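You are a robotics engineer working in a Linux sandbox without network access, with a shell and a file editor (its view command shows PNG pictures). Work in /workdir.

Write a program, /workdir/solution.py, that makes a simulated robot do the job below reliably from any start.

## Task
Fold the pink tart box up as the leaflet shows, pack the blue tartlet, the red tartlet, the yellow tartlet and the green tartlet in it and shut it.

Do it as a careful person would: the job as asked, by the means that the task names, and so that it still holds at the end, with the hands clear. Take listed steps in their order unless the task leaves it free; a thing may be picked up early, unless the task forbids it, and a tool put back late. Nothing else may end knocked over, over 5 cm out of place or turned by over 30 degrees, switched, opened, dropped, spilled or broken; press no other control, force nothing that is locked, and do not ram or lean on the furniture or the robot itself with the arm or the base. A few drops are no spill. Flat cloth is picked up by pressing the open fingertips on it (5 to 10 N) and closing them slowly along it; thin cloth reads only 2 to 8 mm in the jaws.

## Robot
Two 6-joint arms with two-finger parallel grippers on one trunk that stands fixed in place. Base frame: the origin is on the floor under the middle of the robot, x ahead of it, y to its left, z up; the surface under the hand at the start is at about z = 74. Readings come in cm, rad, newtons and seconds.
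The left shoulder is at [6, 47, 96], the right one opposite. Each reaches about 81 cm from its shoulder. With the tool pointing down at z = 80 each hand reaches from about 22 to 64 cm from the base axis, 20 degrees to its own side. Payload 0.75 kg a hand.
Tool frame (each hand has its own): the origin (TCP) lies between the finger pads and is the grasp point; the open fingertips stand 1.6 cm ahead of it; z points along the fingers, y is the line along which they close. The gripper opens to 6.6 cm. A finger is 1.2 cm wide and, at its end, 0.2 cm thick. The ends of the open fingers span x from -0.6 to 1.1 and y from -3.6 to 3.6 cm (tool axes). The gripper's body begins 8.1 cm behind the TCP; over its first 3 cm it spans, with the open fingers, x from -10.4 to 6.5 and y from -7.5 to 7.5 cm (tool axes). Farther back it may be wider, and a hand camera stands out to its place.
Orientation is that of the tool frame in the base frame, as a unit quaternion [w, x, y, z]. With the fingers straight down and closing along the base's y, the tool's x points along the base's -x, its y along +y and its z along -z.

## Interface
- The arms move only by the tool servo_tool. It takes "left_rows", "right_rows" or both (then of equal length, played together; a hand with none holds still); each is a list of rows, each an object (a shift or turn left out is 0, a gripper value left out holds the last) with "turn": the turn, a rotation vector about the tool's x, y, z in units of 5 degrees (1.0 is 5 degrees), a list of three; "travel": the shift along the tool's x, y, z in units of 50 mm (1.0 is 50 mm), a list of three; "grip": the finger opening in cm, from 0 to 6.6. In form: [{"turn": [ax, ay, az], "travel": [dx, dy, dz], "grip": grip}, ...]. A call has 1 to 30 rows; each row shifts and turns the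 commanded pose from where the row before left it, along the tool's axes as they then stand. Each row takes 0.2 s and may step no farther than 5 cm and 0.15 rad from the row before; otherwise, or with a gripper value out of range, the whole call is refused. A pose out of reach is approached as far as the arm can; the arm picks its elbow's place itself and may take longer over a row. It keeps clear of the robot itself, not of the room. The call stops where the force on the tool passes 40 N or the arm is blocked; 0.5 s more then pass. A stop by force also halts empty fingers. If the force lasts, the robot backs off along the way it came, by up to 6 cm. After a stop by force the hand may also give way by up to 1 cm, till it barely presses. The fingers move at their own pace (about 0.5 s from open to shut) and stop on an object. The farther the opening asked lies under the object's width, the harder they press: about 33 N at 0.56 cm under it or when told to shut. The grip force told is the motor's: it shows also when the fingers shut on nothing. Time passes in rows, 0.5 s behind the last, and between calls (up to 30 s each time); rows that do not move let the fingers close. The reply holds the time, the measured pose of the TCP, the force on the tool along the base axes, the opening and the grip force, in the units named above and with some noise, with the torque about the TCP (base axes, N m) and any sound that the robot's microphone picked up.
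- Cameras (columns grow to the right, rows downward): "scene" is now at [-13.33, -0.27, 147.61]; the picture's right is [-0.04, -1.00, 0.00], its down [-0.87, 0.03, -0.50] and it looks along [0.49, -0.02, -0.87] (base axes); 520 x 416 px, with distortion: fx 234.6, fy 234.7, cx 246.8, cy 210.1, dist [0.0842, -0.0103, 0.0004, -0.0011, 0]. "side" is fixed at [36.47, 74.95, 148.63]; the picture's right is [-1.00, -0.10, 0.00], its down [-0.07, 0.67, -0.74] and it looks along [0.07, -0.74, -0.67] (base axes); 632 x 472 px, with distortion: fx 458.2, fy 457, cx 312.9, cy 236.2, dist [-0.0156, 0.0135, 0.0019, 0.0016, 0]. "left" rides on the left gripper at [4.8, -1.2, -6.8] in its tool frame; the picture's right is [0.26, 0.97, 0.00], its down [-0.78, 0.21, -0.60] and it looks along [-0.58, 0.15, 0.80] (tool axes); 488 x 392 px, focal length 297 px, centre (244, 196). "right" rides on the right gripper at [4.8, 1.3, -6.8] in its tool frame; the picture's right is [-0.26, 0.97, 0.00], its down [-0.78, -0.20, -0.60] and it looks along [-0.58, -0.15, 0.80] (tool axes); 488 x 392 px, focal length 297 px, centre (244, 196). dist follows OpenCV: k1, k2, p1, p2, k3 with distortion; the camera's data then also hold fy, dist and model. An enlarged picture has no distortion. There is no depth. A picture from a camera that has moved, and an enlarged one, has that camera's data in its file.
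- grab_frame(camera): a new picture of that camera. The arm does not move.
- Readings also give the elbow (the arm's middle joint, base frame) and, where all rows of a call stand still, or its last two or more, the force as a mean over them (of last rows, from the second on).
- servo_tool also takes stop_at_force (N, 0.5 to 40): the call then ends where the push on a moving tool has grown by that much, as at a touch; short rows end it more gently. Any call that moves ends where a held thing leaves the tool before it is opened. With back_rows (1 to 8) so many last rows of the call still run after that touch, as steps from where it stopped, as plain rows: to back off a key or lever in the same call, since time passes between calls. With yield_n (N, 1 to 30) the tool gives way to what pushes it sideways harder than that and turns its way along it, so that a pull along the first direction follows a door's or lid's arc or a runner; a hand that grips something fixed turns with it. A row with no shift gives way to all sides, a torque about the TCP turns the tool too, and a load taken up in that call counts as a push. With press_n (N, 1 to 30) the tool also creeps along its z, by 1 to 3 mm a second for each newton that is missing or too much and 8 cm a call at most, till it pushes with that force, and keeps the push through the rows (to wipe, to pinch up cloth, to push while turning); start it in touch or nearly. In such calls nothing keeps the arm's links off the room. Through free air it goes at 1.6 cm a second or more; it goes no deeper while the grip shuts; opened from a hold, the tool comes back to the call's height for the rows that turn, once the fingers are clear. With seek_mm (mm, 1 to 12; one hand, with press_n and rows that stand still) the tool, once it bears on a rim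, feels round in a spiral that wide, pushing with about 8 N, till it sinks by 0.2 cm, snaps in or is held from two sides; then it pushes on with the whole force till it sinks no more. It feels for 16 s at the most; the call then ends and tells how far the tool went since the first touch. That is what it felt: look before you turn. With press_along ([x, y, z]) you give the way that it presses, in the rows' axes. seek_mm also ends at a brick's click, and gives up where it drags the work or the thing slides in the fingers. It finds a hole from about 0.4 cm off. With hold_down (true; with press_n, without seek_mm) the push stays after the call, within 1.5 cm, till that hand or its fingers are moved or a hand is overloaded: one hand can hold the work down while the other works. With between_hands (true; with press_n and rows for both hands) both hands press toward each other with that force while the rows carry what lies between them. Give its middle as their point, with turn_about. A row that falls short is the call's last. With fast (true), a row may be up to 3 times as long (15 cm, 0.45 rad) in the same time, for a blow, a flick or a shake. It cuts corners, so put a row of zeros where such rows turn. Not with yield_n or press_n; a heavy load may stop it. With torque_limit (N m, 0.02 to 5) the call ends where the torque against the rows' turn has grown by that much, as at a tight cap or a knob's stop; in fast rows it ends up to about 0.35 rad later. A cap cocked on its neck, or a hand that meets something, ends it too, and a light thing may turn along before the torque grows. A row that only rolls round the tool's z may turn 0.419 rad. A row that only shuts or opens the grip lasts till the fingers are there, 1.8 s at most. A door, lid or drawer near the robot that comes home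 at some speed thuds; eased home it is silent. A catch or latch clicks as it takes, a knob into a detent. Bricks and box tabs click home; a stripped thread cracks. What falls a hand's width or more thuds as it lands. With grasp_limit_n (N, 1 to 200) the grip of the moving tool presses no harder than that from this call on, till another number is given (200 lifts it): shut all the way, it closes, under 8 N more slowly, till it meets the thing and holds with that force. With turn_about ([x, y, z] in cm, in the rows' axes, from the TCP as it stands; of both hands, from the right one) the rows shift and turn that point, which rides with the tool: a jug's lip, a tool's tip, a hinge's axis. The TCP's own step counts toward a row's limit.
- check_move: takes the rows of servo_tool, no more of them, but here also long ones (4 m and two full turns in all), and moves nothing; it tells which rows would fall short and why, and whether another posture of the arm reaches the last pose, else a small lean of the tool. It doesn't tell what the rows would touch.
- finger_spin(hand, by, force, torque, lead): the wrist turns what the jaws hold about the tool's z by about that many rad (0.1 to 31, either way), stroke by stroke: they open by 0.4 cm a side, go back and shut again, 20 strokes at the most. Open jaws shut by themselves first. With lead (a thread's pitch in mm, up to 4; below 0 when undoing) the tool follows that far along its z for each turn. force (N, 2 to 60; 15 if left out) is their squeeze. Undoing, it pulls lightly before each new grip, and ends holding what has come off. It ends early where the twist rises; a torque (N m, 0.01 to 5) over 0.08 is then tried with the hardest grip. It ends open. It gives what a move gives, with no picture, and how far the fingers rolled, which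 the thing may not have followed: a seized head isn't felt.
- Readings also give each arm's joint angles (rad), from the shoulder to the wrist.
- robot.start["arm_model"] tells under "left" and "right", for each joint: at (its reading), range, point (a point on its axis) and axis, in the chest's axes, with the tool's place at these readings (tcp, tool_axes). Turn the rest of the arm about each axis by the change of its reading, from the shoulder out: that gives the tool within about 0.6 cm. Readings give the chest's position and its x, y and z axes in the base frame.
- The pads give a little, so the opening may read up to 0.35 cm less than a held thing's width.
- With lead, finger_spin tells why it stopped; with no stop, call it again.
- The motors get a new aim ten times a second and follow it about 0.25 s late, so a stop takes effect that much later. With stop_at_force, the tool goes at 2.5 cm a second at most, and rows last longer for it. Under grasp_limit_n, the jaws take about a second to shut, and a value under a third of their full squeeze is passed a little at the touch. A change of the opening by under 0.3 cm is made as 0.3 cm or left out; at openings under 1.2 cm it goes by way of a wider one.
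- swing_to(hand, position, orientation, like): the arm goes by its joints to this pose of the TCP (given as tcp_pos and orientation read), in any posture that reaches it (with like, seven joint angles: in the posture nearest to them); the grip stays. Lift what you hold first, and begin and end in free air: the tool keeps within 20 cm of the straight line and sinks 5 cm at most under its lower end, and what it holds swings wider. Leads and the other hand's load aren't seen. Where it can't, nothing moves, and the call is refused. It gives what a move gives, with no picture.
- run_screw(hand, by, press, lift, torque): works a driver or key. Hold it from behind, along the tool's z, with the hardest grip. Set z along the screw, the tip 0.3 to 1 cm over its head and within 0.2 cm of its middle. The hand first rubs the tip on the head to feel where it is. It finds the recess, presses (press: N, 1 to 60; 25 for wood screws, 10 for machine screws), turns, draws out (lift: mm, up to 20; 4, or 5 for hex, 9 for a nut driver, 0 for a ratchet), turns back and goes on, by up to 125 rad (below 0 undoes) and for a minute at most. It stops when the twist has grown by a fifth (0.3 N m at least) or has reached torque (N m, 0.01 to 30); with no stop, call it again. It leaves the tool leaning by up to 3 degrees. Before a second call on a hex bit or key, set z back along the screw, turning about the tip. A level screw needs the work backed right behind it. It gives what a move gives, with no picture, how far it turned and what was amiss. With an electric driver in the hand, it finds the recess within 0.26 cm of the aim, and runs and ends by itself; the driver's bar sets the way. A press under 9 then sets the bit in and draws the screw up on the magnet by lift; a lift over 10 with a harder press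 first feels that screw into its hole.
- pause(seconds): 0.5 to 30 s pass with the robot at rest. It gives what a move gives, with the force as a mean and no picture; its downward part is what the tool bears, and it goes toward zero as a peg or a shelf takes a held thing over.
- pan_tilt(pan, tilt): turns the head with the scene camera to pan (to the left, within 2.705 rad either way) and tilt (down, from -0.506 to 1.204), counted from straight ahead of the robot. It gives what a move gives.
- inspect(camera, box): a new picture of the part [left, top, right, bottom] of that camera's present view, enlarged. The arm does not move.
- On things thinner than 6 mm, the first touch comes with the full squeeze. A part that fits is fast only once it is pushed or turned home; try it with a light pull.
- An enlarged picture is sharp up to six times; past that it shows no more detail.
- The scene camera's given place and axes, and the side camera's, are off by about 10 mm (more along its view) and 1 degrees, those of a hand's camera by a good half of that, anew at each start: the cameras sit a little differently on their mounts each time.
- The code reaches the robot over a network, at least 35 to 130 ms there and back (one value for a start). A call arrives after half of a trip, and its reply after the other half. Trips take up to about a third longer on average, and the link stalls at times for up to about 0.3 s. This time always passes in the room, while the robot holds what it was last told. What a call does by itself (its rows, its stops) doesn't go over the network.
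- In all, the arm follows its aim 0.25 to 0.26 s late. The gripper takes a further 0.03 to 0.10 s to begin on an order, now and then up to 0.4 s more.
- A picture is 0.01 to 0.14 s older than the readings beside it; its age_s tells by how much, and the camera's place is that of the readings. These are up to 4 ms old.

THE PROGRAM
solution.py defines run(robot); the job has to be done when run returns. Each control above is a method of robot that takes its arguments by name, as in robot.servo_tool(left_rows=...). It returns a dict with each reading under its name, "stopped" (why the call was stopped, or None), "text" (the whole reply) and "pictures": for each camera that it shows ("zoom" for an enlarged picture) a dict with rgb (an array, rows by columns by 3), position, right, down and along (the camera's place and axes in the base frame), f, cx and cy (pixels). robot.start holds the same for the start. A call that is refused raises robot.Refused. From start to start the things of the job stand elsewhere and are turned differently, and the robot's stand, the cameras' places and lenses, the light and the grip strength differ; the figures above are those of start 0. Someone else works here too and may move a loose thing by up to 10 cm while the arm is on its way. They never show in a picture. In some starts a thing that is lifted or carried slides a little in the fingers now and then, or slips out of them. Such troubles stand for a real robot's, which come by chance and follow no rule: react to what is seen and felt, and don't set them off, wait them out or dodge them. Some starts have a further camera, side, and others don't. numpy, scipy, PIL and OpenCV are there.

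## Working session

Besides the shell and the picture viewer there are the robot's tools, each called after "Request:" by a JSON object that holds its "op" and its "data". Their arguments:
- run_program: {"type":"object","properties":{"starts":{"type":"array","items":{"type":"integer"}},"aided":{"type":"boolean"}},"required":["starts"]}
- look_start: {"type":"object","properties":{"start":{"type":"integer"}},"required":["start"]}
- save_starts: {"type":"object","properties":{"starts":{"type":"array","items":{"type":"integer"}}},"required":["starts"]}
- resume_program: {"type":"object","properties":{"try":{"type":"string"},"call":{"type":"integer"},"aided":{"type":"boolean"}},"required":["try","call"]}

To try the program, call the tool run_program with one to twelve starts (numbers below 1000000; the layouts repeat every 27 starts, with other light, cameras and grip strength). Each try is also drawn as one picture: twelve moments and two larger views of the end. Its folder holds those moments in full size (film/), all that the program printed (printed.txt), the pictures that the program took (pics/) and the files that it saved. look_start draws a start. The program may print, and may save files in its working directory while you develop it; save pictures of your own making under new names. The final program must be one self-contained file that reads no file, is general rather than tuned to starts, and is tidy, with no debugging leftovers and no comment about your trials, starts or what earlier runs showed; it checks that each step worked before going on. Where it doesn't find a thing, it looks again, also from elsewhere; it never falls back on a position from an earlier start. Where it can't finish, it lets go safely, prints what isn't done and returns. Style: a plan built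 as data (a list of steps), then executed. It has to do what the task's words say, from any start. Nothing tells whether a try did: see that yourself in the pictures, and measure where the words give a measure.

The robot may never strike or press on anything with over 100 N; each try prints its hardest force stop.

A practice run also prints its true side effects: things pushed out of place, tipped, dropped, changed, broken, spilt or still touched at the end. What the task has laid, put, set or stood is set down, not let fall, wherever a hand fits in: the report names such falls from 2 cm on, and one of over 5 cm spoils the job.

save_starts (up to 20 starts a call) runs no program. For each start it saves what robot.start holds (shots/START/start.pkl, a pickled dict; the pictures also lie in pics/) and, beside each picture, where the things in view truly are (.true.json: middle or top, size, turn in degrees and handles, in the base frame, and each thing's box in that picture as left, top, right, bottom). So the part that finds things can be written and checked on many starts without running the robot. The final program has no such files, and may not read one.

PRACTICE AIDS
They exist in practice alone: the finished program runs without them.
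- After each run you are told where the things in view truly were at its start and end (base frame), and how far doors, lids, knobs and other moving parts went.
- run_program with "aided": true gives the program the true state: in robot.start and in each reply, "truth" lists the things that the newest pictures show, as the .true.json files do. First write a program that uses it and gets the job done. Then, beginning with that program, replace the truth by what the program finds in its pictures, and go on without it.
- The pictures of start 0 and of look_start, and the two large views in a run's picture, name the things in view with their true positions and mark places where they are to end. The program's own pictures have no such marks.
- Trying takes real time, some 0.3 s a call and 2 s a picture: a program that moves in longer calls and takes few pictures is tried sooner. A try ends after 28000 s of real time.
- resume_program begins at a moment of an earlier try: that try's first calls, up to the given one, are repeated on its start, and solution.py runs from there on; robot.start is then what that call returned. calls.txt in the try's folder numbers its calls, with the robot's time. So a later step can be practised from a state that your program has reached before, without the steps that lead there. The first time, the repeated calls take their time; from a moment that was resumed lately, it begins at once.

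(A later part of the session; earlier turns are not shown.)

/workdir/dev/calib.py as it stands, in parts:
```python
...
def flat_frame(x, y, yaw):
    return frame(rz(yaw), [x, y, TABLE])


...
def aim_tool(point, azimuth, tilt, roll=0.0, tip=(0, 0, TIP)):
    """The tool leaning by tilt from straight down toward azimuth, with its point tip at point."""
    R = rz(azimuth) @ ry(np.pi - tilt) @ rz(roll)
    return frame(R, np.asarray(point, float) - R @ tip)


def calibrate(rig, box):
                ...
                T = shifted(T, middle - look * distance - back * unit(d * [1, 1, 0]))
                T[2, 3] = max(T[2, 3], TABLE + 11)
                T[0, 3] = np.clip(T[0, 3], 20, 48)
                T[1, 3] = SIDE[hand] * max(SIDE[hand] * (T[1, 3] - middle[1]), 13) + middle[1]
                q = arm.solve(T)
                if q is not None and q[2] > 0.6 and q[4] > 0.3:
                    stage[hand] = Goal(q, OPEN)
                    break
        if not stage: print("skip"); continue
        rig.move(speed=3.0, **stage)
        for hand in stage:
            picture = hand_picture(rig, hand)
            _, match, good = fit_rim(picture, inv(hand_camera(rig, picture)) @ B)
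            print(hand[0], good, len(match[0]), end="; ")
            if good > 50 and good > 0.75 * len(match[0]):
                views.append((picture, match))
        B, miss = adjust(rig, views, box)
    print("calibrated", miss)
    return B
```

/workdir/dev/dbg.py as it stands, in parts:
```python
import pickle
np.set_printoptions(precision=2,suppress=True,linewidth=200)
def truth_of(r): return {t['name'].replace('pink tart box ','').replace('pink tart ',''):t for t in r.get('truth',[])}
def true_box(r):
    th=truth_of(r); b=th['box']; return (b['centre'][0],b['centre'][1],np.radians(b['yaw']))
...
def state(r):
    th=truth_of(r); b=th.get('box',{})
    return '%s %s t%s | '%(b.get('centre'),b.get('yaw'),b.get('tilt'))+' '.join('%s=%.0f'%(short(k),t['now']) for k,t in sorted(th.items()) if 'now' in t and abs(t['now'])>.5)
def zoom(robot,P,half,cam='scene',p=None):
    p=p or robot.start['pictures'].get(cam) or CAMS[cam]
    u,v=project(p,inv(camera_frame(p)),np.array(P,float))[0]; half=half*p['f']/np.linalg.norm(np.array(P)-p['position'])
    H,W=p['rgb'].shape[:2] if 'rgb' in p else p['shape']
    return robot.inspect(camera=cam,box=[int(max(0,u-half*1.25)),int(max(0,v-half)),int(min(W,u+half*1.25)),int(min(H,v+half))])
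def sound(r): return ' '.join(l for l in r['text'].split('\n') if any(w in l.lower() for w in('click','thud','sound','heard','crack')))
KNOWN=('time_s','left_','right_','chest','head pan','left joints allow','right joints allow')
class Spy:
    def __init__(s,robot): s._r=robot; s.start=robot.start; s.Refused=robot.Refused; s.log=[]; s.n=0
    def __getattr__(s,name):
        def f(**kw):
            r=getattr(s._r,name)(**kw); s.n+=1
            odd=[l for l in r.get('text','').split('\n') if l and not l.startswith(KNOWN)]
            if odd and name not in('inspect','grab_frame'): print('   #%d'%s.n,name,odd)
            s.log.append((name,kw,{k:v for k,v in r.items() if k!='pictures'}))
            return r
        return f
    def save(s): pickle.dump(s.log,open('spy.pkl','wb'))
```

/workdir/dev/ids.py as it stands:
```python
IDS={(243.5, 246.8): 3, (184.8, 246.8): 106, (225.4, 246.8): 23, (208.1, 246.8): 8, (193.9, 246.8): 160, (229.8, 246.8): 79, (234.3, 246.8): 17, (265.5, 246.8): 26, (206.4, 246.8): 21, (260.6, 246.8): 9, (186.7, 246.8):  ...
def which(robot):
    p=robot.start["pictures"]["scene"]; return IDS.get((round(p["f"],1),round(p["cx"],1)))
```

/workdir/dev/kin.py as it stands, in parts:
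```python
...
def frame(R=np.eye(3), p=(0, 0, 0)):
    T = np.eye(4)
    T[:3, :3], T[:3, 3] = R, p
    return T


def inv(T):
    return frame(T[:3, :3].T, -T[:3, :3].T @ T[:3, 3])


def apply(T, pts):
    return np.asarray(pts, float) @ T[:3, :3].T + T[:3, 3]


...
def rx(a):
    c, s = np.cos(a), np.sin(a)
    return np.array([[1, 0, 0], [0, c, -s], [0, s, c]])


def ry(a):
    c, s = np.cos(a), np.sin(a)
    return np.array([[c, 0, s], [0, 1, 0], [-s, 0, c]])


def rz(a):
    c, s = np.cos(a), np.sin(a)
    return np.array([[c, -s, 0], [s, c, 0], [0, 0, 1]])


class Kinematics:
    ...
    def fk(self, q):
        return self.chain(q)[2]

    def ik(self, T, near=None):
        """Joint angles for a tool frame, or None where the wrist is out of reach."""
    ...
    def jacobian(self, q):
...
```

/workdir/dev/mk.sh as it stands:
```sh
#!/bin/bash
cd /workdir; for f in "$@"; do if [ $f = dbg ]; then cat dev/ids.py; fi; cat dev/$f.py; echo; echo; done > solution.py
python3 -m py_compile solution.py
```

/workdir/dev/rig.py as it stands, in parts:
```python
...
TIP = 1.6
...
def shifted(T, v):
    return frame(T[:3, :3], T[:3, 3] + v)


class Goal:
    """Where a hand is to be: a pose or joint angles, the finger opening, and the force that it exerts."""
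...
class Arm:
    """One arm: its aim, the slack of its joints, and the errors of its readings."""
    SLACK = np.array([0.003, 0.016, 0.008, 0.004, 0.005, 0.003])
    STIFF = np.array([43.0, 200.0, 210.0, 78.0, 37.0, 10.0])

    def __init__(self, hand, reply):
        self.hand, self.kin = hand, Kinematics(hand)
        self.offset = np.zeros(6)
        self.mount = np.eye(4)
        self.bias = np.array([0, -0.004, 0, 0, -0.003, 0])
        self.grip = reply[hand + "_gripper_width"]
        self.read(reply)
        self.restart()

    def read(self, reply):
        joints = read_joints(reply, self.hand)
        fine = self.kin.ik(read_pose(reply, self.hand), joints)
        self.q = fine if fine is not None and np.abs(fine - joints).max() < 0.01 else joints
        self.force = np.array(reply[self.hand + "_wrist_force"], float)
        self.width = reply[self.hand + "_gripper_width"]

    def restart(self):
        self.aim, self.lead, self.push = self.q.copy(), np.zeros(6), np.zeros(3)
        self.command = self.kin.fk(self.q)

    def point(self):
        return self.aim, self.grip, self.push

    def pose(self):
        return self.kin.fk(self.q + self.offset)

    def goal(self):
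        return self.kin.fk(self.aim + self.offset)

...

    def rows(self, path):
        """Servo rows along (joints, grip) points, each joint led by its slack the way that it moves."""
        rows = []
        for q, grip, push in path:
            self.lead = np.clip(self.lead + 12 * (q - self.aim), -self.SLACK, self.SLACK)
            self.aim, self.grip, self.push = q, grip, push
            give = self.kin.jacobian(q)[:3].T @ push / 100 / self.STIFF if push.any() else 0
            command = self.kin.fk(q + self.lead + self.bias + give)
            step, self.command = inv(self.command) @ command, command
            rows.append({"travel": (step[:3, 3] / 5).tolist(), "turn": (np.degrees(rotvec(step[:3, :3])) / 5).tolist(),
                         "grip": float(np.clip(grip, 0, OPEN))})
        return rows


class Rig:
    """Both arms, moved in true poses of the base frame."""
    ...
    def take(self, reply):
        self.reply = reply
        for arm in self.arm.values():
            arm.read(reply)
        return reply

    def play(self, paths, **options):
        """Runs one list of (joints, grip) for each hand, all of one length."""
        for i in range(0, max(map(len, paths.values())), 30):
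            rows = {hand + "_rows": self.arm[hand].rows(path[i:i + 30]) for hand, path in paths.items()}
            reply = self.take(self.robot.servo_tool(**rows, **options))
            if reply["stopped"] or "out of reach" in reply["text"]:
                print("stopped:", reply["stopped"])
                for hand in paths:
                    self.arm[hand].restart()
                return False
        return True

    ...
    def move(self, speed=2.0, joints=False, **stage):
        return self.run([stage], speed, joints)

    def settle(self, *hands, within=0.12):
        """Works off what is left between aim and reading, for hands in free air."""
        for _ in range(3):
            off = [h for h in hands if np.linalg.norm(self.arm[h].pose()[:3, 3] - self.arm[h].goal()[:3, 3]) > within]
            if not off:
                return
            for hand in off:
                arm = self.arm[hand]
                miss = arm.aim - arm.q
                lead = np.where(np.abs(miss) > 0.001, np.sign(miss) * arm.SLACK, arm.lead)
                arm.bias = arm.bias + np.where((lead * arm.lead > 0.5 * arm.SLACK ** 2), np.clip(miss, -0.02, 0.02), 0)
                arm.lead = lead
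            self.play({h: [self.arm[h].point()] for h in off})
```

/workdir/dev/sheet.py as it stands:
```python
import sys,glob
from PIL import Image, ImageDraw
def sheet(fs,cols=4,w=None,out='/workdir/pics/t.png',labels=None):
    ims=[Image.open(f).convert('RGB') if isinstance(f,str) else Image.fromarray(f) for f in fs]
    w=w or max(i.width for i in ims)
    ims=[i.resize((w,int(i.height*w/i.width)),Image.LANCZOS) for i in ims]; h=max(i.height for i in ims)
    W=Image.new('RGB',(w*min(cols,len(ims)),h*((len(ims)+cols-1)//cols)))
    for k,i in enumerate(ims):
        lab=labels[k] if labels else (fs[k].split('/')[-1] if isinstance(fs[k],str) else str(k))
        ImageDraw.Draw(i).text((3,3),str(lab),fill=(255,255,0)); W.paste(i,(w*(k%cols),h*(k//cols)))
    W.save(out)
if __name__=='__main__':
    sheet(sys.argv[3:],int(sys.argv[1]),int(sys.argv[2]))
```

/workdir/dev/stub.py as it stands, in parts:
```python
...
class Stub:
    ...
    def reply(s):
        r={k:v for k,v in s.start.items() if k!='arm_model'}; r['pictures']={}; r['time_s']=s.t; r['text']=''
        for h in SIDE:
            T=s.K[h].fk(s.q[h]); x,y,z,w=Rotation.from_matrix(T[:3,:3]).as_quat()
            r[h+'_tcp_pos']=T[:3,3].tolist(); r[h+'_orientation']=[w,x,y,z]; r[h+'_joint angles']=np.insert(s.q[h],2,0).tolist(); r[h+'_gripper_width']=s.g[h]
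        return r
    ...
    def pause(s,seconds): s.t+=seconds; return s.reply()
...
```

```bash
cd /workdir; python3 - <<'E'
s=open('dev/rig.py').read()
s=s.replace('''    SLACK = np.array([0.003, 0.016, 0.008, 0.004, 0.005, 0.003])
''','''    SLACK = np.array([0.003, 0.019, 0.010, 0.004, 0.006, 0.003])
    SAG = np.array([0, -0.007, 0.001, 0, -0.003, 0])
''')
s=s.replace('''        self.bias = np.array([0, -0.004, 0, 0, -0.003, 0])
''','''        self.learnt = np.zeros((2, 6))
''')
s=s.replace('''        self.aim, self.lead, self.push = self.q.copy(), np.zeros(6), np.zeros(3)
''','''        self.aim, self.way, self.push = self.q.copy(), np.zeros(6), np.zeros(3)
''')
s=s.replace('''            self.lead = np.clip(self.lead + 12 * (q - self.aim), -self.SLACK, self.SLACK)
''','''            self.way = np.clip(self.way + 12 * (q - self.aim) / self.SLACK, -1, 1)
            lead = self.SAG + self.way * self.SLACK + (self.learnt[0] * (1 - self.way) + self.learnt[1] * (1 + self.way)) / 2
''')
s=s.replace('fk(q + self.lead + self.bias + give)','fk(q + lead + give)')
s=s.replace('''    def rows(self, path):''','''    def learn(self):
        """Corrects the slack of the joints that have come to rest in free air."""
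        miss = self.aim - self.q
        for side, way in enumerate((-1, 1)):
            self.learnt[side] = np.clip(self.learnt[side] + np.where(self.way * way > 0.9, miss, 0), -0.018, 0.018)
        self.way = np.where(np.abs(miss) > 0.001, np.sign(miss), self.way)

    def rows(self, path):''')
i=s.index('            for hand in off:')
s=s[:i]+'''            for hand in off:
                self.arm[hand].learn()
            self.play({h: [self.arm[h].point()] for h in off})
'''
s=s.replace('''                print("stopped:", reply["stopped"])\n''','')
open('dev/rig.py','w').write(s)
s=open('dev/calib.py').read()
s=s.replace('if not stage: print("skip"); continue','if not stage:\n            continue').replace('''            print(hand[0], good, len(match[0]), end="; ")\n''','').replace('    print("calibrated", miss)\n','')
open('dev/calib.py','w').write(s)
s=open('dev/dbg.py').read()
s=s[:s.index('class Spy')]+'''def log(*a):
    with open('log.txt','a') as f: print(*a,file=f)
class Spy:
    def __init__(s,robot,n=0): s._r=robot; s.start=robot.start; s.Refused=robot.Refused; s.log=[]; s.n=n; s.last=robot.start
    def __getattr__(s,name):
        def f(**kw):
            r=getattr(s._r,name)(**kw); s.n+=1
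            odd=[l for l in r.get('text','').split('\\n') if l and not l.startswith(KNOWN)]
            if odd and name not in('inspect','grab_frame'): log('   #%d'%s.n,name,str(odd)[:230])
            s.log.append((name,kw,{k:v for k,v in r.items() if k!='pictures'})); s.last=r
            return r
        return f
    def save(s): pickle.dump(s.log,open('spy.pkl','wb'))
def snapshot(rig,**more):
    robot=rig.robot; rig.robot=None
    try: pickle.dump((robot.n,robot.start,rig,more),open('state_%d.pkl'%robot.n,'wb'))
    finally: rig.robot=robot
    log('snapshot',robot.n)
def restore(robot,path):
    n,start,rig,more=pickle.load(open(path,'rb')); rig.robot=Spy(robot,n); rig.robot.start=start; return rig,more
'''
s=s.replace('import pickle\n','import pickle,os,sys\n')
open('dev/dbg.py','w').write(s)
E
cat > dev/e6.py <<'E'
def run(robot):
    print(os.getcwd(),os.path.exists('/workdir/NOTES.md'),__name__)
    robot=Spy(robot); rig=Rig(robot); box=true_box(robot.start)
    L,R=rig.arm['left'],rig.arm['right']
    B=calibrate(rig,box); yaw=np.arctan2(B[1,0],B[0,0]); V=lambda *v:B[:3,:3]@v
    try: snapshot(rig,B=B)
    except Exception as e: print('snap',e)
    def rep(tag,h='right',tip=(0,0,TIP),pic=None):
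        a=rig.arm[h]; r=zoom(robot,apply(B,pic),16,'scene') if pic is not None else rig.reply
        log('#%d'%robot.n,tag,'aim',apply(inv(B)@a.goal(),tip).round(1),'is',apply(inv(B)@a.pose(),tip).round(1),state(r))
    tip=(0,-3.3,TIP); pic=[0,-8,2]; hp=[0,3]
    def F(r,a,dz=0,d=0):
        a=np.radians(a)
        return aim_tool(apply(B,[0,-14.53-r*np.cos(a)-d*np.sin(a),r*np.sin(a)-d*np.cos(a)+dz+.15]),yaw+np.pi/2,0.9-.15*a,np.pi/2,tip)
    inw=lambda a:V(0,np.cos(np.radians(a)),-np.sin(np.radians(a))); r0=5.35
    hold=lambda z:aim_tool(apply(B,hp+[z]),yaw-1.3,0.8)
    rig.move(joints=True,left=Goal(hold(5),0),right=F(r0+1.3,0,5))
    rig.move(left=hold(1.8),right=F(r0+1.3,0,1.5),speed=1); rig.settle('left','right'); rep('r','right',tip)
    rig.run([dict(left=hold(.9),right=F(r0+1.3,0,0),rows=4),dict(left=Goal(push=[0,0,-16]),right=Goal(push=[0,0,-2]),rows=4)])
    rig.run([dict(right=Goal(F(r0,0),push=[0,0,-2]),rows=4),dict(right=Goal(push=4*inw(0)+[0,0,-1]),rows=4)]); rep('r','right',tip,pic)
    for a in (10,20,40,60):
        rig.move(right=Goal(F(r0,a),push=4*inw(a)),speed=.3); rep('r%d'%a,'right',tip)
    rig.move(right=F(r0+2,60),speed=1); rep('free','right',tip)
    rig.take(robot.pause(seconds=5)); rep('5s','right',tip,pic)
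    snapshot(rig,B=B)
    robot.save()
E
dev/mk.sh kin blank rig calib dbg e6; python3 dev/stub.py 25 2>&1 | tail -3
```

```text
    try: pickle.dump((robot.n,robot.start,rig,more),open('state_%d.pkl'%robot.n,'wb'))
         ~~~~~~~~~~~^^^^^^^^^^^^^^^^^^^^^^^^^^^^^^^^^^^^^^^^^^^^^^^^^^^^^^^^^^^^^^^^^^
_pickle.PicklingError: Can't pickle <class '<run_path>.Rig'>: import of module '<run_path>' failed
```

Request:
{"op": "run_program", "data": {"starts": [25], "aided": true}}

```text
start 25: the program crashed; ended at 50 s after 28 calls; force stops 1, the hardest at 40 N; side effects: tartbox is still touched; picture: runs/015_start25/film.png
truly, at the start (base frame, cm): pink tart box middle [37.1, -6.0, 74.1], turned 5.0 degrees; blue tartlet middle [40.7, 36.2, 75.4], turned -72.0 degrees; pink tart box inside top [37.1, -5.8, 74.3], turned 5.0 degrees; red tartlet middle [49.4, 30.6, 75.4], turned 43.0 degrees; yellow tartlet middle [31.8, -40.3, 75.4], turned 9.0 degrees; green tartlet middle [42.1, -41.3, 75.4], turned -137.0 degrees; pink tart box back wall middle [36.1, 5.0, 74.1], turned to -0.0 degrees (shut 90.0, open 0.0); pink tart box lid middle [35.2, 15.5, 74.1], turned to 0.0 degrees (shut 90.0, open 0.0); pink tart box left back ear middle [25.2, 3.8, 74.1], turned to 0.0 degrees (shut 90.0, open 0.0); pink tart box right back ear middle [47.1, 5.7, 74.1], turned to 0.0 degrees (shut 90.0, open 0.0); pink tart box left lid wing middle [25.3, 15.0, 74.1], turned to 0.0 degrees (shut 90.0, open 0.0); pink tart box right lid wing middle [45.1, 16.7, 74.1], turned to 0.0 degrees (shut 90.0, open 0.0); pink tart box left side middle [26.1, -6.9, 74.1], turned to -0.0 degrees (shut 90.0, open 0.0); pink tart box left front ear middle [27.1,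 -17.6, 74.1], turned to -0.0 degrees (shut 90.0, open 0.0); pink tart box front wall middle [38.0, -17.0, 74.1], turned to -0.0 degrees (shut 90.0, open 0.0); pink tart box wall top middle [38.3, -20.1, 74.1], turned to -0.0 degrees (shut 90.0, open 0.0)
truly, at the end (base frame, cm): pink tart box middle [37.1, -6.0, 74.1], turned 5.0 degrees; blue tartlet middle [40.7, 36.2, 75.4], turned -72.0 degrees; pink tart box inside top [37.1, -5.8, 74.3], turned 5.0 degrees; red tartlet middle [49.4, 30.6, 75.4], turned 43.0 degrees; yellow tartlet middle [31.8, -40.3, 75.4], turned 9.0 degrees; green tartlet middle [42.1, -41.3, 75.4], turned -137.0 degrees; pink tart box back wall middle [36.1, 5.0, 74.2], turned to 0.0 degrees (shut 90.0, open 0.0); pink tart box inner wall middle [38.6, -23.3, 74.1], turned to 0.0 degrees (shut 90.0, open 0.0); pink tart box wall top middle [38.3, -20.1, 74.1], turned to 0.0 degrees (shut 90.0, open 0.0); pink tart box front wall middle [38.0, -17.0, 74.1], turned to -0.0 degrees (shut 90.0, open 0.0); pink tart box right side middle [48.1, -5.0, 74.2], turned to 0.0 degrees (shut 90.0, open 0.0); pink tart box left side middle [26.1, -6.9, 74.2], turned to 0.1 degrees (shut 90.0, open 0.0); pink tart box right back ear middle [47.1, 5.7, 74.2], turned to 0.1 degrees (shut 90.0, open 0.0); pink tart box left back ear middle [25.2, 3.8, 74.2], turned to 0.1 degrees (shut 90.0, open 0.0); pink tart box left front ear middle [27.1, -17.6, 74.2], turned to -0.0 degrees (shut 90.0, open 0.0); pink tart box right front ear middle [49.0, -15.7, 74.2], turned to -0.0 degrees (shut 90.0, open 0.0)
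truly, parts that move: pink tart box back wall turns from 90 (shut) to 0 (open) degrees: -0 at the start, -0 to 0.1 on the way, 0 at the end; pink tart box lid turns from 90 (shut) to 0 (open) degrees: 0 at the start, 0 to 0 on the way, 0 at the end; pink tart box left back ear turns from 90 (shut) to 0 (open) degrees: 0 at the start, 0 to 0.1 on the way, 0.1 at the end; pink tart box right back ear turns from 90 (shut) to 0 (open) degrees: 0 at the start, 0 to 0.1 on the way, 0.1 at the end; pink tart box left lid wing turns from 90 (shut) to 0 (open) degrees: 0 at the start, 0 to 0 on the way, 0 at the end; pink tart box right lid wing turns from 90 (shut) to 0 (open) degrees: 0 at the start, 0 to 0 on the way, 0 at the end; pink tart box left side turns from 90 (shut) to 0 (open) degrees: -0 at the start, -0 to 0.1 on the way, 0.1 at the end; pink tart box left front ear turns from 90 (shut) to 0 (open) degrees: -0 at the start, -0 to -0 on the way, -0 at the end
/workdir/runs/015_start25 True <run_path>
snap Can't pickle <class '<run_path>.Rig'>: import of module '<run_path>' failed
Traceback (most recent call last):
  File "solution.py", line 505, in run
    snapshot(rig,B=B)
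    ~~~~~~~~^^^^^^^^^
  File "solution.py", line 474, in snapshot
    try: pickle.dump((robot.n,robot.start,rig,more),open('state_%d.pkl'%robot.n,'wb'))
         ~~~~~~~~~~~^^^^^^^^^^^^^^^^^^^^^^^^^^^^^^^^^^^^^^^^^^^^^^^^^^^^^^^^^^^^^^^^^^
_pickle.PicklingError: Can't pickle <class '<run_path>.Rig'>: import of module '<run_path>' failed
```

```bash
cd /workdir; d=$(ls -d runs/* | tail -1); echo $d; ls $d; cat $d/log.txt
```

```text
runs/015_start25
calls.txt
film
film.png
log.txt
pics
printed.txt
solution.py
state_15.pkl
state_28.pkl
#18 r aim [  0.  -21.2   1.7] is [  0.1 -21.2   1.7] [37.1, -6.0, 74.1] 5.0 t0 | 
   #20 servo_tool ['stops so far: 1, the hardest at 40 N', 'stopped in row 7 (right hand): the force on the tool passed its limit at 40 N (the readings are from after the stop); the commanded pose is now the measured one']
#21 r aim [  0.1 -20.5  -0.1] is [  0.1 -20.5  -0.1] [37.1, -6.0, 74.1] 5.0 t0 | 
   #22 servo_tool ['stops so far: 1, the hardest at 40 N']
#22 r10 aim [  0.  -19.8   1.1] is [ -0.7 -18.8   1. ] [37.1, -6.0, 74.1] 5.0 t0 | 
   #23 servo_tool ['stops so far: 1, the hardest at 40 N']
#23 r20 aim [ -0.  -19.6   2. ] is [ -0.7 -18.6   1.9] [37.1, -6.0, 74.1] 5.0 t0 | 
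   #24 servo_tool ['stops so far: 1, the hardest at 40 N']
#24 r40 aim [ -0.  -18.6   3.6] is [ -0.6 -18.    3.3] [37.1, -6.0, 74.1] 5.0 t0 | 
   #25 servo_tool ['stops so far: 1, the hardest at 40 N']
#25 r60 aim [  0.  -17.2   4.8] is [ -0.4 -17.    4.4] [37.1, -6.0, 74.1] 5.0 t0 | 
   #26 servo_tool ['stops so far: 1, the hardest at 40 N']
#26 free aim [  0.  -18.2   6.5] is [ -0.  -18.5   6.5] [37.1, -6.0, 74.1] 5.0 t0 | 
   #27 pause ['stops so far: 1, the hardest at 40 N']
#28 5s aim [  0.  -18.2   6.5] is [ -0.2 -18.5   6.5] [37.1, -6.0, 74.1] 5.0 t0 | 
```

```bash
cd /workdir; python3 - <<'E'
s=open('dev/dbg.py').read()
s=s[:s.index('def snapshot')]+'''import io
class Pk(pickle.Pickler):
    def persistent_id(s,o):
        if isinstance(o,Spy): return 'robot'
        if isinstance(o,type) and globals().get(o.__name__) is o and o.__module__==__name__: return o.__name__
def snapshot(rig,**more):
    robot=rig.robot; Pk(open('state_%d.pkl'%robot.n,'wb')).dump((robot.n,robot.start,rig,more)); log('snapshot',robot.n)
def restore(robot,path):
    spy=Spy(robot); u=type('U',(pickle.Unpickler,),dict(persistent_load=lambda s,i:spy if i=='robot' else globals()[i]))(open('/workdir/runs/'+path,'rb'))
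    spy.n,spy.start,rig,more=u.load(); return rig,more
'''
s=s.replace("KNOWN=('time_s',","KNOWN=('stops so far','time_s',")
open('dev/dbg.py','w').write(s)
E
cat > dev/e6.py <<'E'
def run(robot):
    robot=Spy(robot); rig=Rig(robot); box=true_box(robot.start)
    L,R=rig.arm['left'],rig.arm['right']
    B=calibrate(rig,box); yaw=np.arctan2(B[1,0],B[0,0]); V=lambda *v:B[:3,:3]@v
    snapshot(rig,B=B)
    s=1; al=.15; be=.6; pic=[0,0,2]; hp=[-4,1]; r0=5.71
    tip=lambda g:(0,-s*g/2,TIP)
    def rep(tag,h='right',pic=None):
        a=rig.arm[h]; r=zoom(robot,apply(B,pic),12,'scene') if pic is not None else rig.reply
        log('#%d'%robot.n,tag,'aim',apply(inv(B)@a.goal(),tip(a.grip)).round(2),'is',apply(inv(B)@a.pose(),tip(a.width)).round(2),a.width,(B[:3,:3].T@a.force).round(0),state(r))
    def F(r,a,dz=0,g=6.6,y=-1):
        Rm=B[:3,:3]@rx(be)@ry(s*al)@rz(np.pi/2)@ry(np.pi); a=np.radians(a)
        return frame(Rm,apply(B,[s*(8.16+r*np.cos(a)),y,r*np.sin(a)+dz+.55*abs(np.sin(be))])-Rm@tip(g))
    inw=lambda a:V(-s*np.cos(np.radians(a)),0,-np.sin(np.radians(a)))
    hold=lambda z:aim_tool(apply(B,hp+[z]),yaw-1.3,0.8)
    rig.move(joints=True,left=Goal(hold(5),0),right=F(r0+.4,0,5))
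    rig.move(left=hold(1.8),right=F(r0+.4,0,1),speed=1); rig.settle('left','right'); rep('hover')
    rig.run([dict(left=hold(.9),right=F(r0+.4,0,0),rows=4),dict(left=Goal(push=[0,0,-16]),right=Goal(push=[0,0,-4]),rows=4)]); rep('plant')
    rig.run([dict(right=Goal(grip=5.4,push=[0,0,-4]),rows=4)]); rep('close')
    rig.run([dict(right=Goal(grip=4.6,push=[0,0,-4]),rows=4)]); rep('close',pic=pic)
    for a in (8,16,30,45,60):
        rig.move(right=Goal(F(r0-.6,a,g=4.6),push=2*inw(a)),speed=.3); rep('r%d'%a)
    rep('',pic=pic)
    snapshot(rig,B=B)
    robot.save()
E
dev/mk.sh kin blank rig calib dbg e6; python3 dev/stub.py 25 2>&1 | tail -3
```

```text
== stub 25 time 42 calls 15 pics 12
```

Request:
{"op": "run_program", "data": {"starts": [25], "aided": true}}

```text
start 25: the program ran to its end; ended at 48 s after 30 calls; force stops 0; side effects: tartbox is still touched; picture: runs/016_start25/film.png
truly, at the start (base frame, cm): pink tart box middle [37.1, -6.0, 74.1], turned 5.0 degrees; blue tartlet middle [40.7, 36.2, 75.4], turned -72.0 degrees; pink tart box inside top [37.1, -5.8, 74.3], turned 5.0 degrees; red tartlet middle [49.4, 30.6, 75.4], turned 43.0 degrees; yellow tartlet middle [31.8, -40.3, 75.4], turned 9.0 degrees; green tartlet middle [42.1, -41.3, 75.4], turned -137.0 degrees; pink tart box back wall middle [36.1, 5.0, 74.1], turned to -0.0 degrees (shut 90.0, open 0.0); pink tart box lid middle [35.2, 15.5, 74.1], turned to 0.0 degrees (shut 90.0, open 0.0); pink tart box left back ear middle [25.2, 3.8, 74.1], turned to 0.0 degrees (shut 90.0, open 0.0); pink tart box right back ear middle [47.1, 5.7, 74.1], turned to 0.0 degrees (shut 90.0, open 0.0); pink tart box left lid wing middle [25.3, 15.0, 74.1], turned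 to 0.0 degrees (shut 90.0, open 0.0); pink tart box right lid wing middle [45.1, 16.7, 74.1], turned to 0.0 degrees (shut 90.0, open 0.0); pink tart box left side middle [26.1, -6.9, 74.1], turned to -0.0 degrees (shut 90.0, open 0.0); pink tart box left front ear middle [27.1, -17.6, 74.1], turned to -0.0 degrees (shut 90.0, open 0.0); pink tart box front wall middle [38.0, -17.0, 74.1], turned to -0.0 degrees (shut 90.0, open 0.0); pink tart box wall top middle [38.3, -20.1, 74.1], turned to -0.0 degrees (shut 90.0, open 0.0)
truly, at the end (base frame, cm): pink tart box middle [37.1, -6.0, 74.1], turned 5.0 degrees; blue tartlet middle [40.7, 36.2, 75.4], turned -72.0 degrees; pink tart box inside top [37.1, -5.8, 74.3], turned 5.0 degrees; red tartlet middle [49.4, 30.6, 75.4], turned 43.0 degrees; yellow tartlet middle [31.8, -40.3, 75.4], turned 9.0 degrees; green tartlet middle [42.1, -41.3, 75.4], turned -137.0 degrees; pink tart box right side middle [48.1, -5.0, 74.2], turned to 0.0 degrees (shut 90.0, open 0.0); pink tart box left side middle [26.1, -6.9, 74.1], turned to 0.1 degrees (shut 90.0, open 0.0); pink tart box back wall middle [36.1, 5.0, 74.1], turned to 0.1 degrees (shut 90.0, open 0.0); pink tart box right front ear middle [49.0, -15.7, 74.2], turned to -0.0 degrees (shut 90.0, open 0.0); pink tart box left back ear middle [25.2, 3.8, 74.2], turned to 0.1 degrees (shut 90.0, open 0.0); pink tart box front wall middle [38.0, -16.9, 74.2], turned to 0.0 degrees (shut 90.0, open 0.0); pink tart box right back ear middle [47.1, 5.7, 74.2], turned to 0.0 degrees (shut 90.0, open 0.0); pink tart box left front ear middle [27.1, -17.6, 74.2], turned to 0.0 degrees (shut 90.0, open 0.0); pink tart box wall top middle [38.3, -20.1, 74.2], turned to -0.0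 degrees (shut 90.0, open 0.0); pink tart box inner wall middle [38.6, -23.3, 74.2], turned to -0.0 degrees (shut 90.0, open 0.0)
truly, parts that move: pink tart box back wall turns from 90 (shut) to 0 (open) degrees: -0 at the start, -0 to 0.1 on the way, 0.1 at the end; pink tart box lid turns from 90 (shut) to 0 (open) degrees: 0 at the start, 0 to 0 on the way, 0 at the end; pink tart box left back ear turns from 90 (shut) to 0 (open) degrees: 0 at the start, 0 to 0.1 on the way, 0.1 at the end; pink tart box right back ear turns from 90 (shut) to 0 (open) degrees: 0 at the start, 0 to 0 on the way, 0 at the end; pink tart box left lid wing turns from 90 (shut) to 0 (open) degrees: 0 at the start, 0 to 0 on the way, 0 at the end; pink tart box right lid wing turns from 90 (shut) to 0 (open) degrees: 0 at the start, 0 to 0 on the way, 0 at the end; pink tart box left side turns from 90 (shut) to 0 (open) degrees: -0 at the start, -0 to 0.1 on the way, 0.1 at the end; pink tart box left front ear turns from 90 (shut) to 0 (open) degrees: -0 at the start, -0 to -0 on the way, 0 at the end
```

```bash
cd /workdir; d=$(ls -d runs/* | tail -1); echo $d; cat $d/log.txt; python3 dev/sheet.py 2 520 $d/pics/*zoom.png
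```

```text
runs/016_start25
snapshot 15
#20 hover aim [14.27 -1.    1.31] is [14.1  -1.07  1.04] 6.59 [ 9.  4. -3.] [37.1, -6.0, 74.1] 5.0 t0 | 
#21 plant aim [14.27 -1.    0.31] is [14.25 -0.86  0.2 ] 6.56 [-4. -4.  6.] [37.1, -6.0, 74.1] 5.0 t0 | 
#22 close aim [13.68 -1.05  0.38] is [13.79 -0.96  0.2 ] 5.38 [-6. -3.  5.] [37.1, -6.0, 74.1] 5.0 t0 | 
#24 close aim [13.28 -1.08  0.43] is [13.65 -1.15  0.21] 4.67 [ 2. -1.  4.] [37.1, -6.0, 74.1] 5.0 t0 | 
#25 r8 aim [13.22 -1.    1.02] is [12.28 -0.54  0.5 ] 4.61 [12.  5. -5.] [37.1, -6.0, 74.1] 5.0 t0 | 
#26 r16 aim [13.07 -1.    1.72] is [12.01 -0.43  1.03] 4.61 [12.  6. -5.] [37.1, -6.0, 74.1] 5.0 t0 | 
#27 r30 aim [12.59 -1.    2.87] is [11.72 -0.56  2.01] 4.61 [11.  7. -4.] [37.1, -6.0, 74.1] 5.0 t0 | 
#28 r45 aim [11.77 -1.    3.92] is [10.83 -0.67  3.07] 4.61 [12.  6. -4.] [37.1, -6.0, 74.1] 5.0 t0 | 
#29 r60 aim [10.71 -1.    4.74] is [ 9.99 -0.76  3.91] 4.61 [11.  6. -3.] [37.1, -6.0, 74.1] 5.0 t0 | 
#30  aim [10.71 -1.    4.74] is [ 9.99 -0.76  3.91] 4.61 [11.  6. -3.] [37.1, -6.0, 74.1] 5.0 t0 | 
snapshot 30
```

View /workdir/pics/t.png

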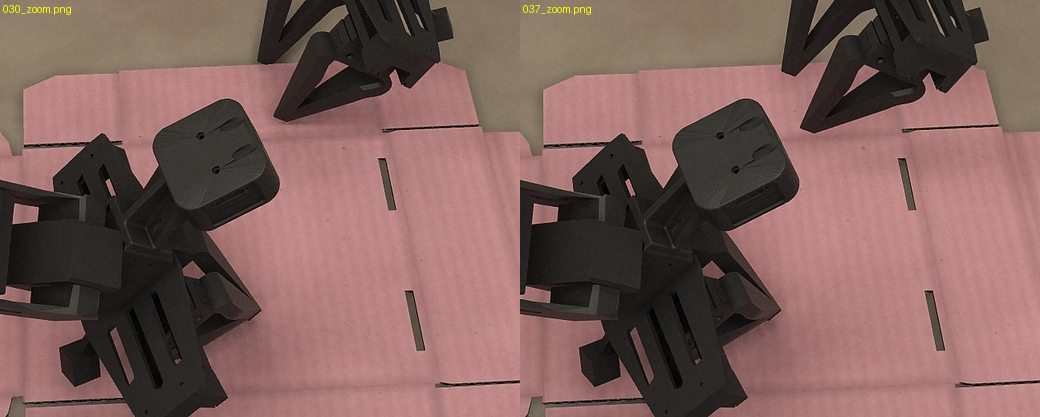

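```bash
cd /workdir; cat > dev/e7.py <<'E'
def run(robot):
    rig,m=restore(robot,'016_start25/state_15.pkl'); robot=rig.robot; B=m['B']
    L,R=rig.arm['left'],rig.arm['right']; yaw=np.arctan2(B[1,0],B[0,0]); V=lambda *v:B[:3,:3]@v
    tip=(0,-3.3,TIP); pic=[0,-12,2]; hp=[0,3]
    def rep(tag,h='right',pic=None):
        a=rig.arm[h]; r=zoom(robot,apply(B,pic),12,'scene') if pic is not None else rig.reply
        log('#%d'%robot.n,tag,'aim',apply(inv(B)@a.goal(),tip).round(2),'is',apply(inv(B)@a.pose(),tip).round(2),(B[:3,:3].T@a.force).round(0),state(r))
    def F(r,a,dz=0,d=0):
        a=np.radians(a)
        return aim_tool(apply(B,[0,-14.53-r*np.cos(a)-d*np.sin(a),r*np.sin(a)-d*np.cos(a)+dz+.05]),yaw+np.pi/2,0.9-.15*a,np.pi/2,tip)
    inw=lambda a:V(0,np.cos(np.radians(a)),-np.sin(np.radians(a))); r0=5.35
    hold=lambda z:aim_tool(apply(B,hp+[z]),yaw-1.3,0.8)
    rig.move(joints=True,left=Goal(hold(5),0),right=F(r0+.4,0,5))
    rig.move(left=hold(1.8),right=F(r0+.4,0,1.2),speed=1); rig.settle('left','right'); rep('hover',pic=pic)
    rig.run([dict(left=hold(.9),right=F(r0+.4,0,0),rows=4),dict(left=Goal(push=[0,0,-16]),rows=4)]); rep('plant')
    rig.run([dict(right=Goal(F(r0,0),push=3*inw(0)),rows=4)]); rep('3N')
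    rig.run([dict(right=Goal(F(r0,0),push=6*inw(0)),rows=4)]); rep('6N')
    for a in (10,20,40,60):
        rig.move(right=Goal(F(r0,a),push=(6 if a<30 else 3)*inw(a)),speed=.3); rep('r%d'%a)
    rig.move(right=F(r0+2,60),speed=1); rep('free')
    rig.take(robot.pause(seconds=5)); rep('5s',pic=pic)
    snapshot(rig,B=B)
    robot.save()
E
dev/mk.sh kin blank rig calib dbg e7; sed -n 14,16p runs/016_start25/calls.txt; cat > dev/last.sh <<'E'
#!/bin/bash
cd /workdir; d=$(ls -dt runs/* | head -1); echo $d; cat $d/log.txt
E
chmod +x dev/last.sh
```

```text
14 25.5 s grab_frame
15 25.6 s grab_frame
16 31.4 s servo_tool
```

Request:
{"op": "resume_program", "data": {"try": "016_start25", "call": 15, "aided": true}}

```text
start 25: the program ran to its end; ended at 53 s after 16 calls; force stops 1, the hardest at 40 N; side effects: tartbox is still touched; tartbox inner is still touched; picture: runs/017_start25/film.png
truly, at the start (base frame, cm): pink tart box middle [37.1, -6.0, 74.1], turned 5.0 degrees; blue tartlet middle [40.7, 36.2, 75.4], turned -72.0 degrees; pink tart box inside top [37.1, -5.8, 74.3], turned 5.0 degrees; red tartlet middle [49.4, 30.6, 75.4], turned 43.0 degrees; yellow tartlet middle [31.8, -40.3, 75.4], turned 9.0 degrees; green tartlet middle [42.1, -41.3, 75.4], turned -137.0 degrees; pink tart box back wall middle [36.1, 5.0, 74.1], turned to -0.0 degrees (shut 90.0, open 0.0); pink tart box lid middle [35.2, 15.5, 74.1], turned to 0.0 degrees (shut 90.0, open 0.0); pink tart box left back ear middle [25.2, 3.8, 74.1], turned to 0.0 degrees (shut 90.0, open 0.0); pink tart box right back ear middle [47.1, 5.7, 74.1], turned to 0.0 degrees (shut 90.0, open 0.0); pink tart box left lid wing middle [25.3, 15.0, 74.1], turned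 to 0.0 degrees (shut 90.0, open 0.0); pink tart box right lid wing middle [45.1, 16.7, 74.1], turned to 0.0 degrees (shut 90.0, open 0.0); pink tart box left side middle [26.1, -6.9, 74.1], turned to -0.0 degrees (shut 90.0, open 0.0); pink tart box left front ear middle [27.1, -17.6, 74.1], turned to -0.0 degrees (shut 90.0, open 0.0); pink tart box front wall middle [38.0, -17.0, 74.1], turned to -0.0 degrees (shut 90.0, open 0.0); pink tart box wall top middle [38.3, -20.1, 74.1], turned to -0.0 degrees (shut 90.0, open 0.0)
truly, at the end (base frame, cm): pink tart box middle [36.2, -5.4, 75.1], turned 6.0 degrees; blue tartlet middle [40.7, 36.2, 75.4], turned -72.0 degrees; pink tart box inside top [36.2, -5.2, 75.2], turned 6.0 degrees; red tartlet middle [49.4, 30.6, 75.4], turned 43.0 degrees; yellow tartlet middle [31.8, -40.3, 75.4], turned 9.0 degrees; green tartlet middle [42.1, -41.3, 75.4], turned -137.0 degrees; pink tart box inner wall middle [38.0, -22.1, 79.0], turned to 2.8 degrees (shut 90.0, open 0.0); pink tart box wall top middle [37.7, -19.2, 77.8], turned to 3.2 degrees (shut 90.0, open 0.0); pink tart box back wall middle [35.0, 5.5, 74.1], turned to 6.8 degrees (shut 90.0, open 0.0); pink tart box front wall middle [37.4, -16.2, 76.9], turned to 9.8 degrees (shut 90.0, open 0.0); pink tart box right side middle [47.2, -4.2, 75.1], turned to 0.1 degrees (shut 90.0, open 0.0); pink tart box left side middle [25.3, -6.6, 75.1], turned to 0.4 degrees (shut 90.0, open 0.0); pink tart box right back ear middle [46.0, 6.5, 74.2], turned to 6.4 degrees (shut 90.0, open 0.0); pink tart box left back ear middle [24.1, 4.1, 74.2], turned to 6.4 degrees (shut 90.0, open 0.0); pink tart box left front ear middle [26.4, -17.2, 76.4], turned to 0.0 degrees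 (shut 90.0, open 0.0); pink tart box right front ear middle [48.3, -14.8, 76.4], turned to -0.0 degrees (shut 90.0, open 0.0)
truly, parts that move: pink tart box back wall turns from 90 (shut) to 0 (open) degrees: -0 at the start, -0 to 6.8 on the way, 6.8 at the end; pink tart box lid turns from 90 (shut) to 0 (open) degrees: 0 at the start, 0 to 0 on the way, 0 at the end; pink tart box left back ear turns from 90 (shut) to 0 (open) degrees: 0 at the start, 0 to 6.4 on the way, 6.4 at the end; pink tart box right back ear turns from 90 (shut) to 0 (open) degrees: 0 at the start, 0 to 6.4 on the way, 6.4 at the end; pink tart box left lid wing turns from 90 (shut) to 0 (open) degrees: 0 at the start, 0 to 0 on the way, 0 at the end; pink tart box right lid wing turns from 90 (shut) to 0 (open) degrees: 0 at the start, 0 to 0 on the way, 0 at the end; pink tart box left side turns from 90 (shut) to 0 (open) degrees: -0 at the start, -0 to 0.4 on the way, 0.4 at the end; pink tart box left front ear turns from 90 (shut) to 0 (open) degrees: -0 at the start, -0 to -0 on the way, 0 at the end
```

```bash
/workdir/dev/last.sh
```

```text
runs/017_start25
#21 hover aim [  0.   -20.28   1.25] is [ -0.1  -20.11   1.34] [-6. -1.  3.] [37.1, -6.0, 74.1] 5.0 t0 | 
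#22 plant aim [  0.   -20.28   0.05] is [ -0.09 -20.02   0.12] [-6. -1.  5.] [37.1, -6.0, 74.1] 5.0 t0 | 
#23 3N aim [  0.   -19.88   0.05] is [ -0.08 -19.95   0.09] [ -8. -18.  12.] [37.1, -6.0, 74.1] 5.0 t0 | 
#24 6N aim [  0.   -19.88   0.05] is [ -0.05 -19.93   0.09] [ -4. -26.  11.] [37.1, -5.9, 74.1] 5.0 t0 | 
   #25 servo_tool ['stopped in row 3 (left hand): the force on the tool passed its limit at 40 N (the readings are from after the stop); the commanded pose is now the measured one']
#25 r10 aim [ -0.13 -19.54   0.44] is [ -0.13 -19.54   0.44] [-2.  1.  1.] [37.1, -5.8, 74.1] 5.0 t0 | iw=2 wt=2
#26 r20 aim [  0.   -19.56   1.88] is [ -1.04 -18.16   1.48] [ 6.  1. -5.] [35.6, -4.6, 74.2] 6.0 t0 | fw=3 iw=3 wt=3
#27 r40 aim [  0.   -18.63   3.49] is [ -0.94 -17.97   2.72] [-2.  1. -6.] [35.6, -4.7, 74.2] 7.0 t1 | bw=1 fw=8 iw=4 lbe=1 rbe=1 wt=4
#28 r60 aim [ -0.   -17.21   4.68] is [ -0.67 -17.38   3.75] [-2. -4. -6.] [36.0, -4.3, 74.3] 6.0 t1 | bw=1 fw=10 iw=6 lbe=1 rbe=1 wt=6
#29 free aim [  0.   -18.21   6.42] is [ -0.62 -17.85   5.72] [ 6.  8. -8.] [36.0, -4.9, 75.0] 6.0 t6 | bw=6 fw=11 iw=2 lbe=6 rbe=6 wt=3
#31 5s aim [  0.   -18.21   6.42] is [ -0.53 -18.3    5.91] [ 6.  4. -5.] [36.2, -5.4, 75.1] 6.0 t7 | bw=7 fw=10 iw=3 lbe=6 rbe=6 wt=3
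snapshot 31
```

```bash
cd /workdir; python3 - <<'E'
s=open('dev/rig.py').read()
s=s.replace('''    def learn(self):''','''    def exerted(self, tip=(0, 0, TIP)):
        """The force that a point of the tool exerts, from how far the joints lag behind their command."""
        J = self.kin.jacobian(self.q)
        lever = self.kin.fk(self.q)[:3, :3] @ tip
        J = (J[:3] + np.cross(J[3:].T, lever).T) / 100
        lag = self.kin.ik(self.command, self.q) - self.q - self.SAG - self.learnt.mean(0)
        doubt = self.SLACK + 0.002
        return np.linalg.lstsq(J.T / (self.STIFF * doubt)[:, None], lag / doubt, rcond=None)[0]

    def learn(self):''')
open('dev/rig.py','w').write(s)
E
cat > dev/e7.py <<'E'
def run(robot):
    rig,m=restore(robot,'017_start25/state_31.pkl'); robot=rig.robot; B=flat_frame(36.2,-5.4,np.radians(6))
    L,R=rig.arm['left'],rig.arm['right']; yaw=np.arctan2(B[1,0],B[0,0]); V=lambda *v:B[:3,:3]@v
    tip=(0,-3.3,TIP); pic=[0,-9,3]; hp=[0,4]
    def rep(tag,h='right',pic=None):
        a=rig.arm[h]; r=zoom(robot,apply(B,pic),14,'side') if pic is not None else rig.reply; t=tip if a.width>3 else (0,0,TIP)
        log('#%d'%robot.n,tag,'aim',apply(inv(B)@a.goal(),t).round(1),'is',apply(inv(B)@a.pose(),t).round(1),(B[:3,:3].T@a.exerted(t)).round(1),state(r))
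    def F(r,a,t=tip):
        a=np.radians(a)
        return aim_tool(apply(B,[0,-8.16-r*np.cos(a),r*np.sin(a)]),yaw+np.pi/2,0.9,np.pi/2,t)
    hold=lambda z:aim_tool(apply(B,hp+[z]),yaw-1.3,0.5)
    rig.move(left=hold(3),speed=1); rig.run([dict(left=hold(.7),rows=4),dict(left=Goal(push=[0,0,-10]),rows=4)]); rep('hold','left'); rep('',pic=pic)
    for a in (40,55,70,85):
        rig.move(right=F(10,a),speed=1); rep('r%d'%a)
    rep('',pic=pic)
    rig.move(right=shifted(R.goal(),V(0,-5,2)),speed=1); rep('back')
    rig.move(right=shifted(R.goal(),V(0,-7,0)),speed=1); rep('back',pic=pic)
    rig.take(robot.pause(seconds=5)); rep('5s')
    snapshot(rig,B=B)
    robot.save()
E
dev/mk.sh kin blank rig calib dbg e7
```

```text
(no output)
```

Request:
{"op": "resume_program", "data": {"try": "017_start25", "call": 31, "aided": true}}

```text
start 25: the program ran to its end; ended at 74 s after 12 calls; force stops 1, the hardest at 40 N; side effects: none; picture: runs/018_start25/film.png
truly, at the start (base frame, cm): pink tart box middle [37.1, -6.0, 74.1], turned 5.0 degrees; blue tartlet middle [40.7, 36.2, 75.4], turned -72.0 degrees; pink tart box inside top [37.1, -5.8, 74.3], turned 5.0 degrees; red tartlet middle [49.4, 30.6, 75.4], turned 43.0 degrees; yellow tartlet middle [31.8, -40.3, 75.4], turned 9.0 degrees; green tartlet middle [42.1, -41.3, 75.4], turned -137.0 degrees; pink tart box back wall middle [36.1, 5.0, 74.1], turned to -0.0 degrees (shut 90.0, open 0.0); pink tart box lid middle [35.2, 15.5, 74.1], turned to 0.0 degrees (shut 90.0, open 0.0); pink tart box left back ear middle [25.2, 3.8, 74.1], turned to 0.0 degrees (shut 90.0, open 0.0); pink tart box right back ear middle [47.1, 5.7, 74.1], turned to 0.0 degrees (shut 90.0, open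 0.0); pink tart box left lid wing middle [25.3, 15.0, 74.1], turned to 0.0 degrees (shut 90.0, open 0.0); pink tart box right lid wing middle [45.1, 16.7, 74.1], turned to 0.0 degrees (shut 90.0, open 0.0); pink tart box left side middle [26.1, -6.9, 74.1], turned to -0.0 degrees (shut 90.0, open 0.0); pink tart box left front ear middle [27.1, -17.6, 74.1], turned to -0.0 degrees (shut 90.0, open 0.0); pink tart box front wall middle [38.0, -17.0, 74.1], turned to -0.0 degrees (shut 90.0, open 0.0); pink tart box wall top middle [38.3, -20.1, 74.1], turned to -0.0 degrees (shut 90.0, open 0.0)
truly, at the end (base frame, cm): pink tart box middle [34.7, 2.2, 74.1], turned 7.0 degrees; blue tartlet middle [40.7, 36.2, 75.4], turned -72.0 degrees; pink tart box inside top [34.7, 2.4, 74.3], turned 7.0 degrees; red tartlet middle [49.4, 30.6, 75.4], turned 43.0 degrees; yellow tartlet middle [31.8, -40.3, 75.4], turned 9.0 degrees; green tartlet middle [42.1, -41.3, 75.4], turned -137.0 degrees; pink tart box front wall middle [35.9, -8.7, 74.4], turned to 5.3 degrees (shut 90.0, open 0.0); pink tart box wall top middle [36.3, -11.9, 74.7], turned to -0.5 degrees (shut 90.0, open 0.0); pink tart box left side middle [23.7, 1.0, 74.2], turned to 0.3 degrees (shut 90.0, open 0.0); pink tart box right side middle [45.6, 3.5, 74.2], turned to 0.1 degrees (shut 90.0, open 0.0); pink tart box left front ear middle [25.0, -9.7, 74.2], turned to -0.0 degrees (shut 90.0, open 0.0); pink tart box right front ear middle [46.8, -7.2, 74.2], turned to 0.3 degrees (shut 90.0, open 0.0); pink tart box inner wall middle [36.7, -15.0, 74.9], turned to -1.0 degrees (shut 90.0, open 0.0); pink tart box back wall middle [33.4, 13.2, 74.2], turned to 0.0 degrees (shut 90.0, open 0.0); pink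 tart box left back ear middle [22.5, 11.7, 74.2], turned to 0.7 degrees (shut 90.0, open 0.0); pink tart box right back ear middle [44.4, 14.2, 74.2], turned to 0.9 degrees (shut 90.0, open 0.0)
truly, parts that move: pink tart box back wall turns from 90 (shut) to 0 (open) degrees: -0 at the start, -0 to 7.9 on the way, 0 at the end; pink tart box lid turns from 90 (shut) to 0 (open) degrees: 0 at the start, 0 to 0 on the way, 0 at the end; pink tart box left back ear turns from 90 (shut) to 0 (open) degrees: 0 at the start, 0 to 7.4 on the way, 0.7 at the end; pink tart box right back ear turns from 90 (shut) to 0 (open) degrees: 0 at the start, 0 to 7.3 on the way, 0.9 at the end; pink tart box left lid wing turns from 90 (shut) to 0 (open) degrees: 0 at the start, 0 to 0 on the way, 0 at the end; pink tart box right lid wing turns from 90 (shut) to 0 (open) degrees: 0 at the start, 0 to 0 on the way, 0 at the end; pink tart box left side turns from 90 (shut) to 0 (open) degrees: -0 at the start, -0 to 0.4 on the way, 0.3 at the end; pink tart box left front ear turns from 90 (shut) to 0 (open) degrees: -0 at the start, -0 to -0 on the way, -0 at the end
```

```bash
cd /workdir; dev/last.sh; d=$(ls -dt runs/* | head -1); python3 dev/sheet.py 3 400 $d/pics/*zoom.png
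```

```text
runs/018_start25
#33 hold aim [-0.   4.   0.7] is [-0.1  3.2  2.9] [ 10.8 -21.6 -43.8] [36.4, -5.5, 75.6] 6.0 t7 | bw=4 fw=6 iw=4 lbe=2 rbe=2 wt=4
#34  aim [  1.4 -19.    6.4] is [  1.  -19.3   6. ] [-2.3 -1.1  3.5] [36.4, -5.5, 75.6] 6.0 t7 | bw=4 fw=6 iw=4 lbe=2 rbe=2 wt=4
#35 r40 aim [  0.  -15.8   6.4] is [ -0.1 -16.2   6.1] [-1.6 -0.   3.3] [34.8, -2.2, 76.2] 6.0 t9 | bw=4 fw=3 iw=1 lbe=1 rbe=1 wt=1
#36 r55 aim [  0.  -13.9   8.2] is [ -0.  -14.5   7.4] [-0.1  1.5  4. ] [34.8, -1.0, 76.2] 6.0 t11 | bw=6 fw=9 iw=-2 lbe=6 rbe=6
#37 r70 aim [  0.  -11.6   9.4] is [  0.  -12.5   8.5] [-0.6  1.8  4.8] [34.8, 0.4, 75.9] 6.0 t10 | bw=8 fw=19 iw=-4 lbe=7 rbe=7 wt=-2
#38 r85 aim [-0. -9. 10.] is [ 0.1 -9.8  9.4] [0.2 2.  4. ] [34.7, 2.3, 75.1] 7.0 t4 | bw=2 fw=8 iw=-1 lbe=1 rbe=1
#39  aim [-0. -9. 10.] is [ 0.1 -9.8  9.4] [0.2 2.  4. ] [34.7, 2.2, 74.1] 7.0 t0 | fw=5 iw=-1 lbe=1 rbe=1
#40 back aim [  0. -14.  12.] is [ -0.  -14.4  11.6] [-3.3 -2.1  3. ] [34.7, 2.2, 74.1] 7.0 t0 | fw=5 iw=-1 lbe=1 rbe=1
#42 back aim [  0. -21.  12.] is [ -0.1 -21.4  11.8] [0.  0.5 3. ] [34.7, 2.2, 74.1] 7.0 t0 | fw=5 iw=-1 lbe=1 rbe=1
#43 5s aim [  0. -21.  12.] is [ -0.2 -21.4  11.8] [0.9 1.  3.7] [34.7, 2.2, 74.1] 7.0 t0 | fw=5 iw=-1 lbe=1 rbe=1
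snapshot 43
```

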